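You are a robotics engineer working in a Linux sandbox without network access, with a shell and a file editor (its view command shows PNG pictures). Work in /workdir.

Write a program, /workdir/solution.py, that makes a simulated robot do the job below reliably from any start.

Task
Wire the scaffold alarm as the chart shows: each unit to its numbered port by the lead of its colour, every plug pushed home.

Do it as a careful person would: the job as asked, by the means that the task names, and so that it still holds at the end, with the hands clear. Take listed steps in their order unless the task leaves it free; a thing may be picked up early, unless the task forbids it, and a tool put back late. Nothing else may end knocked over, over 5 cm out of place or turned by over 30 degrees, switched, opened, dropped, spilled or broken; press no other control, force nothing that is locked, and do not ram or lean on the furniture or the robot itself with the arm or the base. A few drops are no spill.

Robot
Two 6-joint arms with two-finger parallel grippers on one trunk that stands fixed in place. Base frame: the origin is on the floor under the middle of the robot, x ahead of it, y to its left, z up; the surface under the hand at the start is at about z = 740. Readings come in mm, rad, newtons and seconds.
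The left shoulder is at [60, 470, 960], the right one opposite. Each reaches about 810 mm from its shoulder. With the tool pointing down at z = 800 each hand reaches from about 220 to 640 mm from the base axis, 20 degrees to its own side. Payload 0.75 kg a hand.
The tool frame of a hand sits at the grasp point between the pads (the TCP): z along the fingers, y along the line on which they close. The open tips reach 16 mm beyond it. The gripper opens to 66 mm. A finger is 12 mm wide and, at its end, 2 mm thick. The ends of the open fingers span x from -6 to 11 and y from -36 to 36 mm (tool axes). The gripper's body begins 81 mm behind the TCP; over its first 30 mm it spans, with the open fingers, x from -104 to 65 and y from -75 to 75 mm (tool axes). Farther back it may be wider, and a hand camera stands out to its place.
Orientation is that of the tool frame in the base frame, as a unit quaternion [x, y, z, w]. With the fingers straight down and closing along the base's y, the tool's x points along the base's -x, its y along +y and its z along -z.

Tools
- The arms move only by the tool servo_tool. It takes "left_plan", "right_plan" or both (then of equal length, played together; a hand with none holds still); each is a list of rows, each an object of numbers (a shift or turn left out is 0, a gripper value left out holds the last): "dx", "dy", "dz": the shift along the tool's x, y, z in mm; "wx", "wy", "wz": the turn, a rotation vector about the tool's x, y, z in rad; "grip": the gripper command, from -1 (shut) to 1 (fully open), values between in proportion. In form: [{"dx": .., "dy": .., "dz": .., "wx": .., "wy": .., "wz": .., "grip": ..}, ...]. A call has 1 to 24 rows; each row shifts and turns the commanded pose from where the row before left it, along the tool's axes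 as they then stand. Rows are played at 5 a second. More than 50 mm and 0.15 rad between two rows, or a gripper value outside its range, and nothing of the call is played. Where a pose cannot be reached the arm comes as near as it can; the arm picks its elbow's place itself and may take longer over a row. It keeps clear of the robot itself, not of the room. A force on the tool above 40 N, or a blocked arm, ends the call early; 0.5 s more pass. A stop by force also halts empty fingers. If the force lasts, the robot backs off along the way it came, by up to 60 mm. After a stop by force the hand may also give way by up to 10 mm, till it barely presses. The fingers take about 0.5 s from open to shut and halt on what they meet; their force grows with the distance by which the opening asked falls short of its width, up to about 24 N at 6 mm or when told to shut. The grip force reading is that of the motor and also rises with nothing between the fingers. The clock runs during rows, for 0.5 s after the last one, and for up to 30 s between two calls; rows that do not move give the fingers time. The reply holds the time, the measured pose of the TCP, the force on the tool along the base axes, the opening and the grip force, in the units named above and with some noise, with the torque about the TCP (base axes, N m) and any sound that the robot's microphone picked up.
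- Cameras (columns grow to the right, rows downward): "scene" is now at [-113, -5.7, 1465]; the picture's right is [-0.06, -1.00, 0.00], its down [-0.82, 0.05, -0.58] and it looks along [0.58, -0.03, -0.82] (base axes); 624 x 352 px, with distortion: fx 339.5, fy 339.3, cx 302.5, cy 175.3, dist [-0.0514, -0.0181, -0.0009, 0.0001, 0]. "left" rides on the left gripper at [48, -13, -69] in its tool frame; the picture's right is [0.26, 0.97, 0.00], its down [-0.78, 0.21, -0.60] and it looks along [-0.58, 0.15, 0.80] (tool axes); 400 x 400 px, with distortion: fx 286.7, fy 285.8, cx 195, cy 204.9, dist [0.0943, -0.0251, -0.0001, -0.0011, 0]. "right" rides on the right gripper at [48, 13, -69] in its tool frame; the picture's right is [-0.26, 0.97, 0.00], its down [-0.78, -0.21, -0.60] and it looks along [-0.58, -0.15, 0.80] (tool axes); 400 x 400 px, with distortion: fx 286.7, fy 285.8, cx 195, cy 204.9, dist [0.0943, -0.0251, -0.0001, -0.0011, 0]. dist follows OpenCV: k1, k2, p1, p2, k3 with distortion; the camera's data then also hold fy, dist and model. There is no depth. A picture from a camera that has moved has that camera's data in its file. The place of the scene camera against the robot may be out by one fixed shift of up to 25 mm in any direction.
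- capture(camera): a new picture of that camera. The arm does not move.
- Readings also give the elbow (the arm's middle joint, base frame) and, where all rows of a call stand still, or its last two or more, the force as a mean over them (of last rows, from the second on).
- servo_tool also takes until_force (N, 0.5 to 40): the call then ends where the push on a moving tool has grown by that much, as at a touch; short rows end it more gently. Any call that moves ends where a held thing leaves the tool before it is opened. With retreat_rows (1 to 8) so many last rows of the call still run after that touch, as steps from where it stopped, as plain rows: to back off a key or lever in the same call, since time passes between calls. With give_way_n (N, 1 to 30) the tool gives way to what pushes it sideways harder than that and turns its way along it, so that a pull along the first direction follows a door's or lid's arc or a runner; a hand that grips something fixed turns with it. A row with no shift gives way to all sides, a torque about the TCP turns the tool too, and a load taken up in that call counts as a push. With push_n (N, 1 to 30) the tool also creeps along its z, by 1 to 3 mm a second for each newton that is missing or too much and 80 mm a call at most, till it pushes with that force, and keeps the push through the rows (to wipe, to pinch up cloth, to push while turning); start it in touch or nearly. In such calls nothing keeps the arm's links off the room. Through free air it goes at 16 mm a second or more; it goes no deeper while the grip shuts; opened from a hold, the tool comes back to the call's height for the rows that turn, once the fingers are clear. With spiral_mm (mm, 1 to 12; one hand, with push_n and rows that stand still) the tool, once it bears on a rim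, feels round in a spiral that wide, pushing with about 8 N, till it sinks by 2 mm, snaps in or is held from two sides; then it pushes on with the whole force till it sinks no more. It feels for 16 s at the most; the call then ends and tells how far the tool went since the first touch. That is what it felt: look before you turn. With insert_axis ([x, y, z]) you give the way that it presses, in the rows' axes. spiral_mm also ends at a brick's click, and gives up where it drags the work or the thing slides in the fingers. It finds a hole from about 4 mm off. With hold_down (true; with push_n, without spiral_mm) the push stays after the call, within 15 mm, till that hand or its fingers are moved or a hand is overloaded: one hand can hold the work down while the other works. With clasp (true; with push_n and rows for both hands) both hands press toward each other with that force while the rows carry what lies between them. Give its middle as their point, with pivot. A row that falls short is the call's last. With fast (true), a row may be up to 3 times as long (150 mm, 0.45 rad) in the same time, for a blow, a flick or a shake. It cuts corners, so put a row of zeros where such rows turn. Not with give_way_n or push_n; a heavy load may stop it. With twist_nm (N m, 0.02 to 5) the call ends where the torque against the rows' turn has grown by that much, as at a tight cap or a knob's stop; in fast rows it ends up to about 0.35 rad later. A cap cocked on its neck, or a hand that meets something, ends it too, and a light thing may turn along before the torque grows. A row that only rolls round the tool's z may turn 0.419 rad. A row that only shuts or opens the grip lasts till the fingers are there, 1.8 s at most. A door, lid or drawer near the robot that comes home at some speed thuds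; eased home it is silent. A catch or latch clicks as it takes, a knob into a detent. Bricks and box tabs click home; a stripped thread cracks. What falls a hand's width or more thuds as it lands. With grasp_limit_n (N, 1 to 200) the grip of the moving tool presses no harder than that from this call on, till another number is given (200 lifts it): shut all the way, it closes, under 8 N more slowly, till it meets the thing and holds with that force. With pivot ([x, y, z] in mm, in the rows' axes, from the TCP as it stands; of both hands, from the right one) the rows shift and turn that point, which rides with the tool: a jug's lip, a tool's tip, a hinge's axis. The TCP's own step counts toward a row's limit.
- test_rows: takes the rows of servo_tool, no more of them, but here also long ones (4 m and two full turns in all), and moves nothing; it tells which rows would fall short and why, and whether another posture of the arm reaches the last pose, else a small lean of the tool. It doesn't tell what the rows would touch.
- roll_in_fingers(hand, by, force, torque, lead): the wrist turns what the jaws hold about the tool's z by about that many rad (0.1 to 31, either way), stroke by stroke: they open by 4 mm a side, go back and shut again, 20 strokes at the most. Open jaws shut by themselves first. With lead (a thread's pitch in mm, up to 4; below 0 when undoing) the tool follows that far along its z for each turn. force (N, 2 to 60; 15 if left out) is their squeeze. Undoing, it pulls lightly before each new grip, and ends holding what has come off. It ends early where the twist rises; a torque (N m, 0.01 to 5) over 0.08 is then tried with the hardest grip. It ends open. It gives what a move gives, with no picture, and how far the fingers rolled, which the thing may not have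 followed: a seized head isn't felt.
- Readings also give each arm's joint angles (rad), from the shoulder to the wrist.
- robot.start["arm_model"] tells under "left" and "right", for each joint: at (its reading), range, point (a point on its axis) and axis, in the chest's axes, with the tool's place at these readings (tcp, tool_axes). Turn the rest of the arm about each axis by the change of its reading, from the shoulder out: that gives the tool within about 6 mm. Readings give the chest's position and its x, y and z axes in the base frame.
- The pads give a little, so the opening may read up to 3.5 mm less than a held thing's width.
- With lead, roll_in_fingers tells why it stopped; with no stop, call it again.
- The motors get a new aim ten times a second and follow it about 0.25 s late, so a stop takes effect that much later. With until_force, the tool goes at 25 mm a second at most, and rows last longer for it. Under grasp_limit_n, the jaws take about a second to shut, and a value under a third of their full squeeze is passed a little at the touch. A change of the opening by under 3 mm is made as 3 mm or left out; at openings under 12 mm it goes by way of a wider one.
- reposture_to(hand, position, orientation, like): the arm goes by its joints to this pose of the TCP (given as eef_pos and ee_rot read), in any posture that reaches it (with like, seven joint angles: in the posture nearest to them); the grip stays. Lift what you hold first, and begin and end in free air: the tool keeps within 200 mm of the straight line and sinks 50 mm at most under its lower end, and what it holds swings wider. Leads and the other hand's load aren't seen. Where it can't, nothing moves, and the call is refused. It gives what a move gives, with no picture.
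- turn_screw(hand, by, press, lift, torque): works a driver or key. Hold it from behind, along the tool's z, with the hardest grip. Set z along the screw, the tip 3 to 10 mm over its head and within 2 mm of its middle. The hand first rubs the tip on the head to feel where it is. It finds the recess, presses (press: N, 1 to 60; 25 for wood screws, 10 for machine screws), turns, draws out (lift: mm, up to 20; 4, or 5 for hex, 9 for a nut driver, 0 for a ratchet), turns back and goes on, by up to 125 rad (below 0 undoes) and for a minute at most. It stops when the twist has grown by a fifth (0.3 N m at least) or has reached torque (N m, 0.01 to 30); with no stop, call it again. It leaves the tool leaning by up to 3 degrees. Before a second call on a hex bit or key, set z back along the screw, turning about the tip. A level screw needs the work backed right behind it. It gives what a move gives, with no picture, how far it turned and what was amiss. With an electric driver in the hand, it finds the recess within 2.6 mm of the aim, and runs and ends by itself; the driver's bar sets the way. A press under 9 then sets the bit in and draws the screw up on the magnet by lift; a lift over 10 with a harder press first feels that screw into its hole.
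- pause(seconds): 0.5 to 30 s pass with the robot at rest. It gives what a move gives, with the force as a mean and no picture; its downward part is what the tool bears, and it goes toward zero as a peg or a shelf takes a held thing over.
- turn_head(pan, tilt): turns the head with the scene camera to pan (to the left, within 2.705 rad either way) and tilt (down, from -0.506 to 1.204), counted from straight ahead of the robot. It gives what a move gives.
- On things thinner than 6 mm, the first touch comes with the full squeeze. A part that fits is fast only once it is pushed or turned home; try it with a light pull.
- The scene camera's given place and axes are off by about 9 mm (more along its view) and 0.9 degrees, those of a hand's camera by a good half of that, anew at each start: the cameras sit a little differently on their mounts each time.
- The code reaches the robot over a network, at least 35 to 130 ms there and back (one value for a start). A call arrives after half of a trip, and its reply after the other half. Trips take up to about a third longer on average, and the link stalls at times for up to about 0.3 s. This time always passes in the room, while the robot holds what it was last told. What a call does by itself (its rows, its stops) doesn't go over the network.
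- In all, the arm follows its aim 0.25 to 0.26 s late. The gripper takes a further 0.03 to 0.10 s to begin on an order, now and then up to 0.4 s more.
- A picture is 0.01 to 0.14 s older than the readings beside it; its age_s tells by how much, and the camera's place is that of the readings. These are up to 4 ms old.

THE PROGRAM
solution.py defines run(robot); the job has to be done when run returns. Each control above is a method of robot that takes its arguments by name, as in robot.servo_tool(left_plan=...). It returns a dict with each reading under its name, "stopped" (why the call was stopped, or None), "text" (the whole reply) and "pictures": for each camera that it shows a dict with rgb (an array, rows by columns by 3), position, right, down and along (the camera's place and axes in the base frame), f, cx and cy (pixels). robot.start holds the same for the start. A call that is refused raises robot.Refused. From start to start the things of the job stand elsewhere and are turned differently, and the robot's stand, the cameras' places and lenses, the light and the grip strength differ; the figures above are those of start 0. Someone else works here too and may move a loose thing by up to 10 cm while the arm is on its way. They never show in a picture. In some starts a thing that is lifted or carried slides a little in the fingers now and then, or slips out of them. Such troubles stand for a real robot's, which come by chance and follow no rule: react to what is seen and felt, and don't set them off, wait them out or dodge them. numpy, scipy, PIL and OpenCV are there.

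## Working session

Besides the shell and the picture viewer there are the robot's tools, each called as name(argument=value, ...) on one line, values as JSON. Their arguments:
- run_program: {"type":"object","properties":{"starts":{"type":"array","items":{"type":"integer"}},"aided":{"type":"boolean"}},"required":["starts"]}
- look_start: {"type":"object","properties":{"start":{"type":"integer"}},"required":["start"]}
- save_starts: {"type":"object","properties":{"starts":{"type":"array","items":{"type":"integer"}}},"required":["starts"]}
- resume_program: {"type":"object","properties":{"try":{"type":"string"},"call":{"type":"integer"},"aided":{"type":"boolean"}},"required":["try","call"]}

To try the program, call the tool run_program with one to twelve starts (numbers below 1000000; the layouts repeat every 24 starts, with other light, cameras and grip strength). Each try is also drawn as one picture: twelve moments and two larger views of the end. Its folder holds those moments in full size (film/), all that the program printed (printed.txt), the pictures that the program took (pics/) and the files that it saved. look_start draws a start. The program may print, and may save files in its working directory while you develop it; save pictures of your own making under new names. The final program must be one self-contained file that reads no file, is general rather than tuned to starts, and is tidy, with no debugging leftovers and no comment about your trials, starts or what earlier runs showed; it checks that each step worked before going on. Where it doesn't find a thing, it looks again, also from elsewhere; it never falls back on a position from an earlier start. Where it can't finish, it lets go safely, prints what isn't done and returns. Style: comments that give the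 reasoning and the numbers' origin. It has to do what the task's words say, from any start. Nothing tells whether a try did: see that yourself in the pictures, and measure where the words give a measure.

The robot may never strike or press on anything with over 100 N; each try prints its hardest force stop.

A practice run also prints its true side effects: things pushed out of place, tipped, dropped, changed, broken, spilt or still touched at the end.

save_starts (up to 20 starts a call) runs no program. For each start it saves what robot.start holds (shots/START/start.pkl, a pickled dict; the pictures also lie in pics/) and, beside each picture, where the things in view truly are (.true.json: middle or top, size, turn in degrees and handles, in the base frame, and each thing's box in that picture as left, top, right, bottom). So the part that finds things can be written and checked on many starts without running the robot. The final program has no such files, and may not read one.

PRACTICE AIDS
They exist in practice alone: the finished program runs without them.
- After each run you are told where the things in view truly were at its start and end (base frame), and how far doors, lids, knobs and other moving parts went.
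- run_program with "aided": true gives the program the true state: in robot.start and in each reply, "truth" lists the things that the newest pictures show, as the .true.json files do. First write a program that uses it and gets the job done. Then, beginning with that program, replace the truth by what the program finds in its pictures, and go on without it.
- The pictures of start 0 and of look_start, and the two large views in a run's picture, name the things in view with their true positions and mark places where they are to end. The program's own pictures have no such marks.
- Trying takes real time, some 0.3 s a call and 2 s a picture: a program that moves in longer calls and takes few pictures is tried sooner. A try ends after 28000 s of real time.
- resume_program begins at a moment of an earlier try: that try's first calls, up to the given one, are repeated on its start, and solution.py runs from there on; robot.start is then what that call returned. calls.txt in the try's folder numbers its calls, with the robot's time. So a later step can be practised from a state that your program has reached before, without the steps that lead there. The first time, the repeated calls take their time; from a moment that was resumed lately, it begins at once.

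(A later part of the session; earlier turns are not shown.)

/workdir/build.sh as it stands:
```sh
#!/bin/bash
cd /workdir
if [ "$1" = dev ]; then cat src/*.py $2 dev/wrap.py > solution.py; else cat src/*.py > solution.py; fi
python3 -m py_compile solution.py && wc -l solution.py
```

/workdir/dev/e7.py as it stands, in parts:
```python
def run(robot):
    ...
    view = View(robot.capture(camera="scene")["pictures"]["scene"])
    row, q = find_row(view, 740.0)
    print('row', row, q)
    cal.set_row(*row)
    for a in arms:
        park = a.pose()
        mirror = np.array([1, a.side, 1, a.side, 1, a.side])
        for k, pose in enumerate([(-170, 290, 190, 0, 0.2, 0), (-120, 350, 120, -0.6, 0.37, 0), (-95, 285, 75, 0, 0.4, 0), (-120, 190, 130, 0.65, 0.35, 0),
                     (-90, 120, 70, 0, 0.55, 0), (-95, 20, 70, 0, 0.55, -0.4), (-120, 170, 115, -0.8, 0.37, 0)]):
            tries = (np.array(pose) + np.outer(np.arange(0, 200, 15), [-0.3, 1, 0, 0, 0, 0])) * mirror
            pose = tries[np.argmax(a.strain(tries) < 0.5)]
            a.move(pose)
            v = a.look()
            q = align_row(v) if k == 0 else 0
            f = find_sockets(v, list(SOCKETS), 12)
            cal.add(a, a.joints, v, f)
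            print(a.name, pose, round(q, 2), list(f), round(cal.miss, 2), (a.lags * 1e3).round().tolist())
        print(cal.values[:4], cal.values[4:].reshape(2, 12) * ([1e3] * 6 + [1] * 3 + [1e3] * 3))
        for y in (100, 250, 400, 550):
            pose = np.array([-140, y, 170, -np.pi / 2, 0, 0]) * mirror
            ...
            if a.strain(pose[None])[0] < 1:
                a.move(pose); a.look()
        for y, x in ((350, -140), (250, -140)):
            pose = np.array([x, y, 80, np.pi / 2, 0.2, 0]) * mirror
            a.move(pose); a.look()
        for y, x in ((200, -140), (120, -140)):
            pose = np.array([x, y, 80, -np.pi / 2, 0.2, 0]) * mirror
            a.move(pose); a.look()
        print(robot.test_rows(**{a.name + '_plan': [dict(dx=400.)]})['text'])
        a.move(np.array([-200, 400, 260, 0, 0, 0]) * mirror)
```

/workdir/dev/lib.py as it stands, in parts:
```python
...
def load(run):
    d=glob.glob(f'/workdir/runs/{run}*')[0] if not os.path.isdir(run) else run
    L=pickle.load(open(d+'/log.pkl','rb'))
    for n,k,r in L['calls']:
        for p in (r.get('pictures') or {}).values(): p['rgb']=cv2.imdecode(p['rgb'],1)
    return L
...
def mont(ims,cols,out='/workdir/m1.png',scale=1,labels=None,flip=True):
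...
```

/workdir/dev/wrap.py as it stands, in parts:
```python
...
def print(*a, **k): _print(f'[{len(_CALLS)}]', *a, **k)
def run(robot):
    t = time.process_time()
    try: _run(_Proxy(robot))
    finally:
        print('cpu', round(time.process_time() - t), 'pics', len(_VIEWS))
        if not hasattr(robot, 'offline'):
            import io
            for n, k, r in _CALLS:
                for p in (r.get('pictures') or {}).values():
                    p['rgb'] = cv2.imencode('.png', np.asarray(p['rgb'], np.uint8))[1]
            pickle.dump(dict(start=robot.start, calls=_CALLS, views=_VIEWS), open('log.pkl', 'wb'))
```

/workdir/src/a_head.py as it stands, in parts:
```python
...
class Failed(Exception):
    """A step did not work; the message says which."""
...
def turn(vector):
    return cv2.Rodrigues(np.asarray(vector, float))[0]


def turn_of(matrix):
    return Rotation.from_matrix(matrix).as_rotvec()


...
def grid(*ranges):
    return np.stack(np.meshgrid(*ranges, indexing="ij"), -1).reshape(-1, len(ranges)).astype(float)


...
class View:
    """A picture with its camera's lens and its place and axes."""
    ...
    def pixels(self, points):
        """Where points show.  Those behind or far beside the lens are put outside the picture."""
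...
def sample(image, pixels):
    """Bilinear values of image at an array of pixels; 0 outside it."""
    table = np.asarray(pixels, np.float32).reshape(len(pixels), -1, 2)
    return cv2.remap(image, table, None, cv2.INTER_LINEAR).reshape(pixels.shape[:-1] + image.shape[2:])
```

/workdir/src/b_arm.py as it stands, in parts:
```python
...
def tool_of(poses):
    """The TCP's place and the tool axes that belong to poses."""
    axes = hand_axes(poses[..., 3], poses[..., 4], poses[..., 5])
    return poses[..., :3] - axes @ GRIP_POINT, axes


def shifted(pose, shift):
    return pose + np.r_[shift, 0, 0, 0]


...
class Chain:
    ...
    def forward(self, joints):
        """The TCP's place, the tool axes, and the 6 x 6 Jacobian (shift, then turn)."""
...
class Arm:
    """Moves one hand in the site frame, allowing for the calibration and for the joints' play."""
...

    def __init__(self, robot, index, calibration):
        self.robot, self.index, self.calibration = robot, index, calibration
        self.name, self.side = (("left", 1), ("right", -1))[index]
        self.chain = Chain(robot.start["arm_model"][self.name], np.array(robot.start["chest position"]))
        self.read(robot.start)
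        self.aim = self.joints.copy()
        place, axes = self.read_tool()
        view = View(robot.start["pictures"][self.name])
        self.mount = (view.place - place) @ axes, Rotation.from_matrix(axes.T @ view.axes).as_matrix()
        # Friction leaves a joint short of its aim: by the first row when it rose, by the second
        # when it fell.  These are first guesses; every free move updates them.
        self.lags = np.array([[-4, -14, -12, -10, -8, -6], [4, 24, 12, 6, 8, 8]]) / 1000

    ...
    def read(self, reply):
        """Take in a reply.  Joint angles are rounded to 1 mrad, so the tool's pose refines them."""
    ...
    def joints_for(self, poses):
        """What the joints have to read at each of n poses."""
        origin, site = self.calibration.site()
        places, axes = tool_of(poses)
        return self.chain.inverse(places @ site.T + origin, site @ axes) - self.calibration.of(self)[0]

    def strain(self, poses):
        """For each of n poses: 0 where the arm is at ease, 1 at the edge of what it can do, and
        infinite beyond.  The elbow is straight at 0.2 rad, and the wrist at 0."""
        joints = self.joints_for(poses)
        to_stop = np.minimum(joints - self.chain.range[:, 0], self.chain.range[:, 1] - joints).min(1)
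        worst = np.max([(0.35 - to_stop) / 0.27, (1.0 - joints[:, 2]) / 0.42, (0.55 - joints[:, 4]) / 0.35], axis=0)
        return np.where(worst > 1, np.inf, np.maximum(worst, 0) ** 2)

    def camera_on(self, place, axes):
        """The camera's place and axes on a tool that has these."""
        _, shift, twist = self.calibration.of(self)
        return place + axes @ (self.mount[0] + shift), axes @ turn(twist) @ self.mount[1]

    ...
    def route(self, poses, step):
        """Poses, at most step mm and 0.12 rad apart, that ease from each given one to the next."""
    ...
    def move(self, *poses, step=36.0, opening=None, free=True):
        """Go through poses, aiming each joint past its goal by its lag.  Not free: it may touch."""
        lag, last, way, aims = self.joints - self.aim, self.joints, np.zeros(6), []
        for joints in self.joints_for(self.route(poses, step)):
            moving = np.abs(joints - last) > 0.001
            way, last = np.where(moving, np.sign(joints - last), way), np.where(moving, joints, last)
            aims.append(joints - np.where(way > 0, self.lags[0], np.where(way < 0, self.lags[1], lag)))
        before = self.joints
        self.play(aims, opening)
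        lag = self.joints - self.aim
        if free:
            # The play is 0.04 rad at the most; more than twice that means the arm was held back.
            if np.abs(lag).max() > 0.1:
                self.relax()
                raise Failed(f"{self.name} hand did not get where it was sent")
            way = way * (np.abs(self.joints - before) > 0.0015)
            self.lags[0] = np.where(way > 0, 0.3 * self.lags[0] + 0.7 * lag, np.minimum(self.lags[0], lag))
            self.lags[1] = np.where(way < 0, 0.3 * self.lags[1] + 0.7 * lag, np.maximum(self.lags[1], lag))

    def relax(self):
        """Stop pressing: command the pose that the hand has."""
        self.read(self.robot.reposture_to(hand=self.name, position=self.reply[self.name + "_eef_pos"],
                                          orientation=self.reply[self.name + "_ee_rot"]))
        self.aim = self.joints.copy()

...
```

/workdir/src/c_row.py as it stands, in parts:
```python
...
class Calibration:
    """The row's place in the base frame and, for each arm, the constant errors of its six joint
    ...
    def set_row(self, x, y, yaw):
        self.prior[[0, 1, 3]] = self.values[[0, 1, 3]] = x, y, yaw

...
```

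```bash
cd /workdir; sed -i "s/if not hasattr(robot, 'offline'):/if not globals().get('OFFLINE'):/" dev/wrap.py; python3 - <<'E'
exec(open('dev/lib.py').read())
for s,h,row in ((18,'right',(438,-108,0)),(23,'left',(470,123,0))):
    class Rb: start=pickle.load(open(f'shots/{s}/start.pkl','rb'))
    cal=Calibration(740.);cal.set_row(*row);a=Arm(Rb,int(h=='right'),cal)
    m=np.array([1,a.side,1,a.side,1,a.side])
    p0=np.array([-90,120,70,0,.55,0])*m;a.joints=a.joints_for(p0[None])[0]
    r=a.route([np.array([-95,20,70,0,.55,-.4])*m],36)
    print(np.c_[a.joints_for(r),a.strain(r)])
E
```

```text
[[ 0.93  0.25  2.28 -1.08  0.48  1.88  0.04]
 [ 0.94  0.26  2.27 -1.1   0.44  1.94  0.09]
 [ 0.96  0.27  2.26 -1.17  0.39  2.05  0.21]
 [ 0.97  0.29  2.24 -1.29  0.33  2.22  0.38]
 [ 0.98  0.31  2.22 -1.45  0.29  2.43  0.55]
 [ 0.99  0.33  2.21 -1.6   0.27  2.62  0.65]
 [ 1.    0.34  2.21 -1.66  0.26  2.69  0.68]]
[[ 0.82  0.27  2.25 -1.08  0.43  1.79  0.11]
 [ 0.83  0.28  2.24 -1.1   0.39  1.84  0.2 ]
 [ 0.85  0.29  2.23 -1.16  0.34  1.95  0.37]
 [ 0.86  0.31  2.21 -1.28  0.28  2.13  0.61]
 [ 0.88  0.33  2.2  -1.47  0.23  2.36  0.83]
 [ 0.89  0.35  2.19 -1.65  0.21  2.58  0.96]
 [ 0.89  0.35  2.18 -1.73  0.2   2.67  0.99]]
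```

View /workdir/runs/009_start47/film.png

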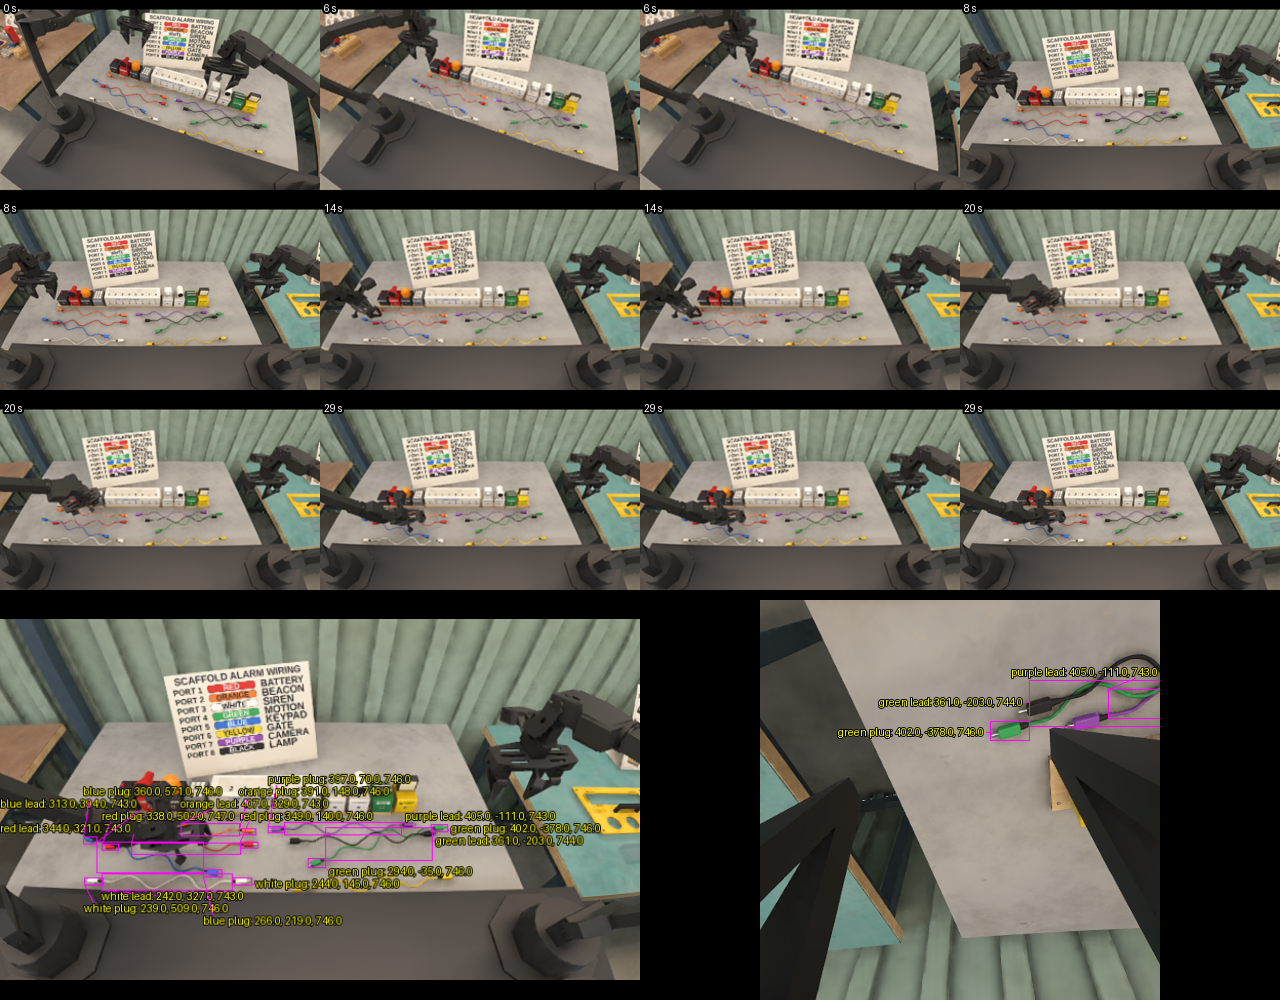

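```bash
cd /workdir; python3 - <<'E'
s=open('src/b_arm.py').read()
s=s.replace("(0.55 - joints[:, 4]) / 0.35]","(0.7 - joints[:, 4]) / 0.42]")
old=s[s.index("        lag = self.joints - self.aim\n        if free:"):s.index("    def relax")]
new='''        if free:
            # The play comes to 20 mm at the most; twice that means the arm was held back.
            if np.linalg.norm(self.pose()[:3] - poses[-1][:3]) > 40:
                self.relax()
                raise Failed(f"{self.name} hand did not get where it was sent")
            way = way * (np.abs(self.joints - before) > 0.0015)
            lag = self.joints - self.aim
            surprise = 0.7 * (lag - np.where(way > 0, self.lags[0], self.lags[1])) * np.abs(way)
            self.lags += surprise * np.where([way > 0, way < 0], 1.0, self.DRIFT)

'''
s=s.replace(old,new)
s=s.replace('''
    def __init__(self, robot, index, calibration):''','''    # How much of a change in a joint's lag one way holds for the other way too.  The shoulder's and
    # the elbow's friction grows with their load; in the others only the middle of the play drifts.
    DRIFT = np.array([0.9, 0.0, 0.0, 1.0, 0.5, 1.0])

    def __init__(self, robot, index, calibration):''',1)
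s=s.replace("np.array([[-4, -14, -12, -10, -8, -6], [4, 24, 12, 6, 8, 8]])","np.array([[-3, -14, -8, -3, -5, -3], [3, 16, 8, 3, 8, 3]])")
s=s.replace('''    def camera_on(''','''    def easiest(self, pose, shifts, tilts, rolls):
        """The least strained of the poses that lie by one of these shifts to the arm's own side, tilts
        and rolls from the given one; small changes are preferred.  None if all are out of reach."""
        changes = grid([0], shifts, [0], [0], tilts, rolls) * [1, self.side, 1, 1, 1, -self.side]
        poses = pose + changes
        costs = self.strain(poses) + ((changes / [1, 150, 1, 1, 0.7, 0.9]) ** 2).sum(1)
        return poses[costs.argmin()] if np.isfinite(costs.min()) else None

    def camera_on(''',1)
open('src/b_arm.py','w').write(s)
s=open('dev/e7.py').read()
s=s.replace('''            tries = (np.array(pose) + np.outer(np.arange(0, 200, 15), [-0.3, 1, 0, 0, 0, 0])) * mirror
            pose = tries[np.argmax(a.strain(tries) < 0.5)]
''','''            pose = a.easiest(pose * mirror, np.arange(0, 150, 20), np.arange(-0.3, 0.21, 0.1), np.arange(0, 0.5, 0.1))
''').replace("(-90, 120, 70, 0, 0.55, 0), (-95, 20, 70, 0, 0.55, -0.4)","(-95, 100, 70, 0, 0.45, 0), (-100, 10, 80, 0, 0.45, -0.2)")
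s=s.replace("        print(robot.test_rows(**{a.name + '_plan': [dict(dx=400.)]})['text'])\n","        print(robot.test_rows(**{a.name + '_plan': [dict(dx=-400.)]}))\n")
open('dev/e7.py','w').write(s)
E
./build.sh dev dev/e7.py; python3 - <<'E'
exec(open('/workdir/dev/lib.py').read())
rows=np.load('/workdir/dev/rows.npy');ims=[]
for s in range(24):
    st=pickle.load(open(f'/workdir/shots/{s}/start.pkl','rb'));v=View(st['pictures']['scene']);r=rows[s]
    g=grid(np.arange(40,-300,-2.4),np.arange(620,-620,-2.4),[3]).reshape(142,-1,3)
    ims.append(sample(v.rgb,v.pixels(g@turn(Z*r[2]).T+[r[0],r[1],740])))
mont(ims,3,labels=range(24),flip=False)
E
```

```text
659 solution.py
```

View /workdir/m1.png

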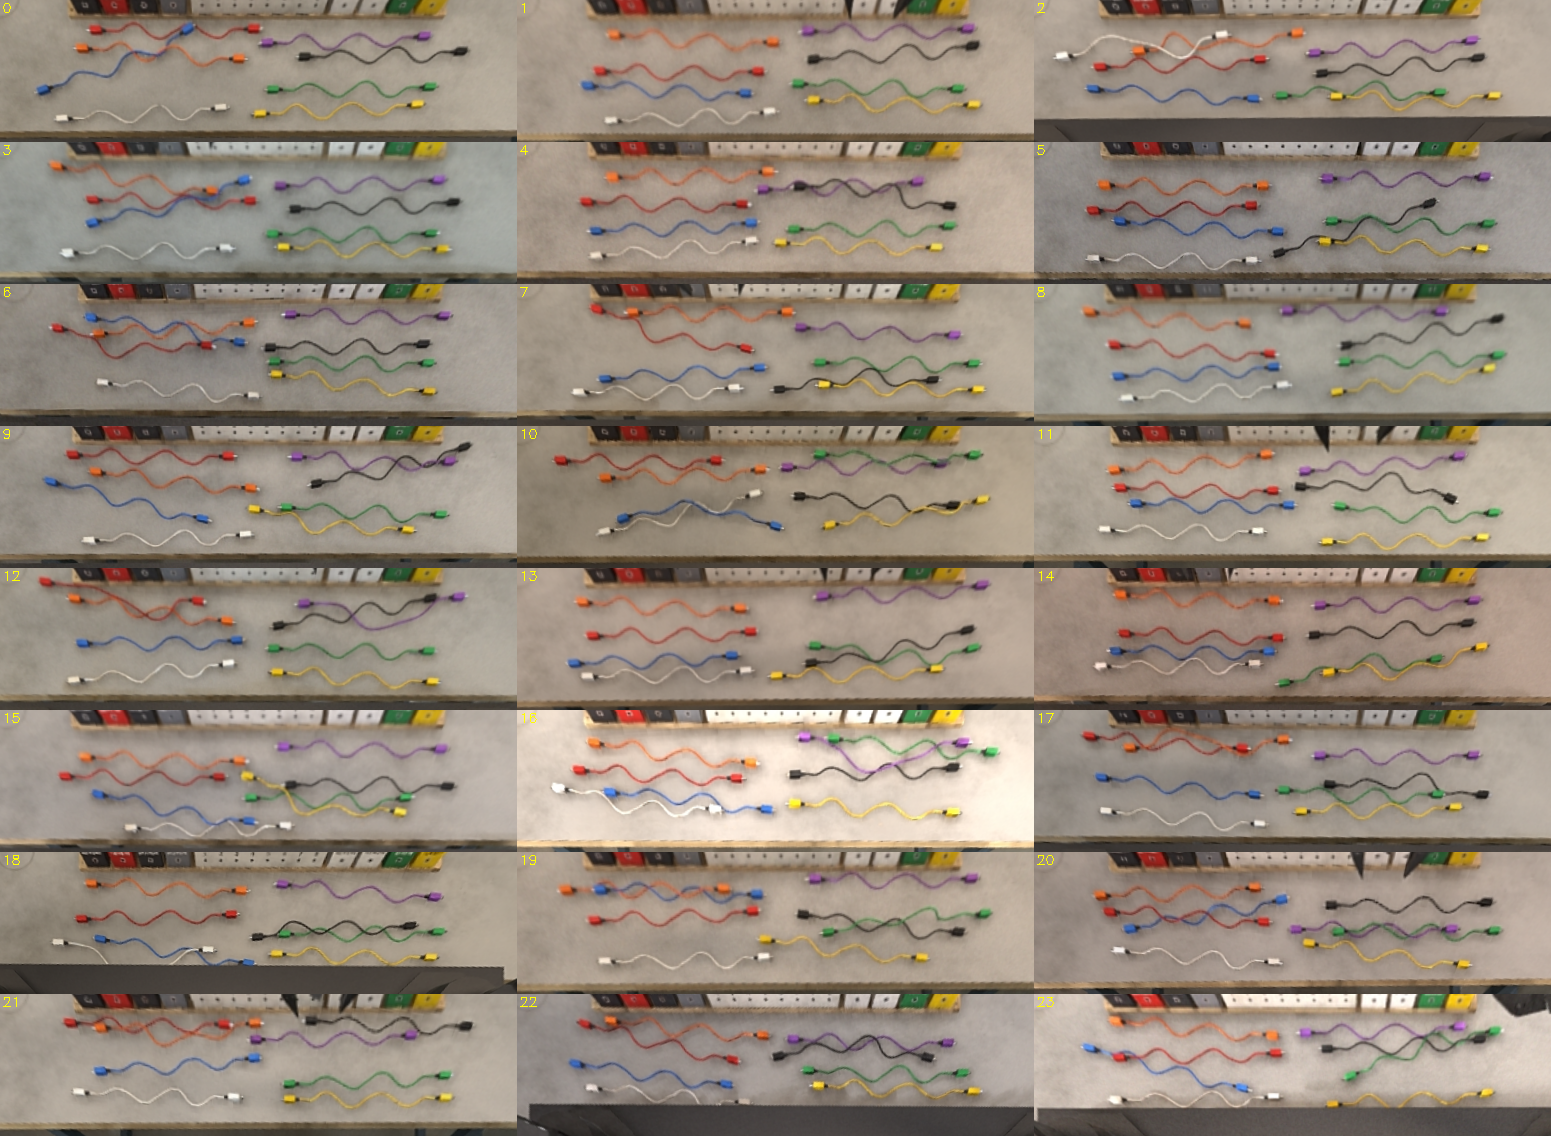

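```bash
cd /workdir; python3 - <<'E'
s=open('dev/e7.py').read()
s=s.replace("        print(robot.test_rows(**{a.name + '_plan': [dict(dx=-400.)]}))\n","")
s+='''    if cal.values[0] < 460:
        a = arms[0]
        for yaw, y in ((90, 450), (-90, 150), (-90, 0)):
          for roll in (0, 20):
            for x in (180, 200, 220, 240, 260, 280):
                pose = np.array([x - cal.values[0], y - cal.values[1], 7, np.radians(yaw), 0.4, np.radians(roll) * np.sign(yaw) * -1])
                p0, R0, _ = a.chain.forward(a.aim)
                rows = []
                for q in a.joints_for(np.array([shifted(pose, Z * 200), pose])):
                    p1, R1, _ = a.chain.forward(q)
                    rows.append(dict(zip(("dx", "dy", "dz", "wx", "wy", "wz"), np.r_[(p1 - p0) @ R0, turn_of(R0.T @ R1)].tolist()))); p0, R0 = p1, R1
                print(yaw, y, roll, x, tool_of(pose)[1][:, 2], a.strain(pose[None]), robot.test_rows(left_plan=rows))
'''
open('dev/e7.py','w').write(s)
E
./build.sh dev dev/e7.py
```

```text
670 solution.py
```

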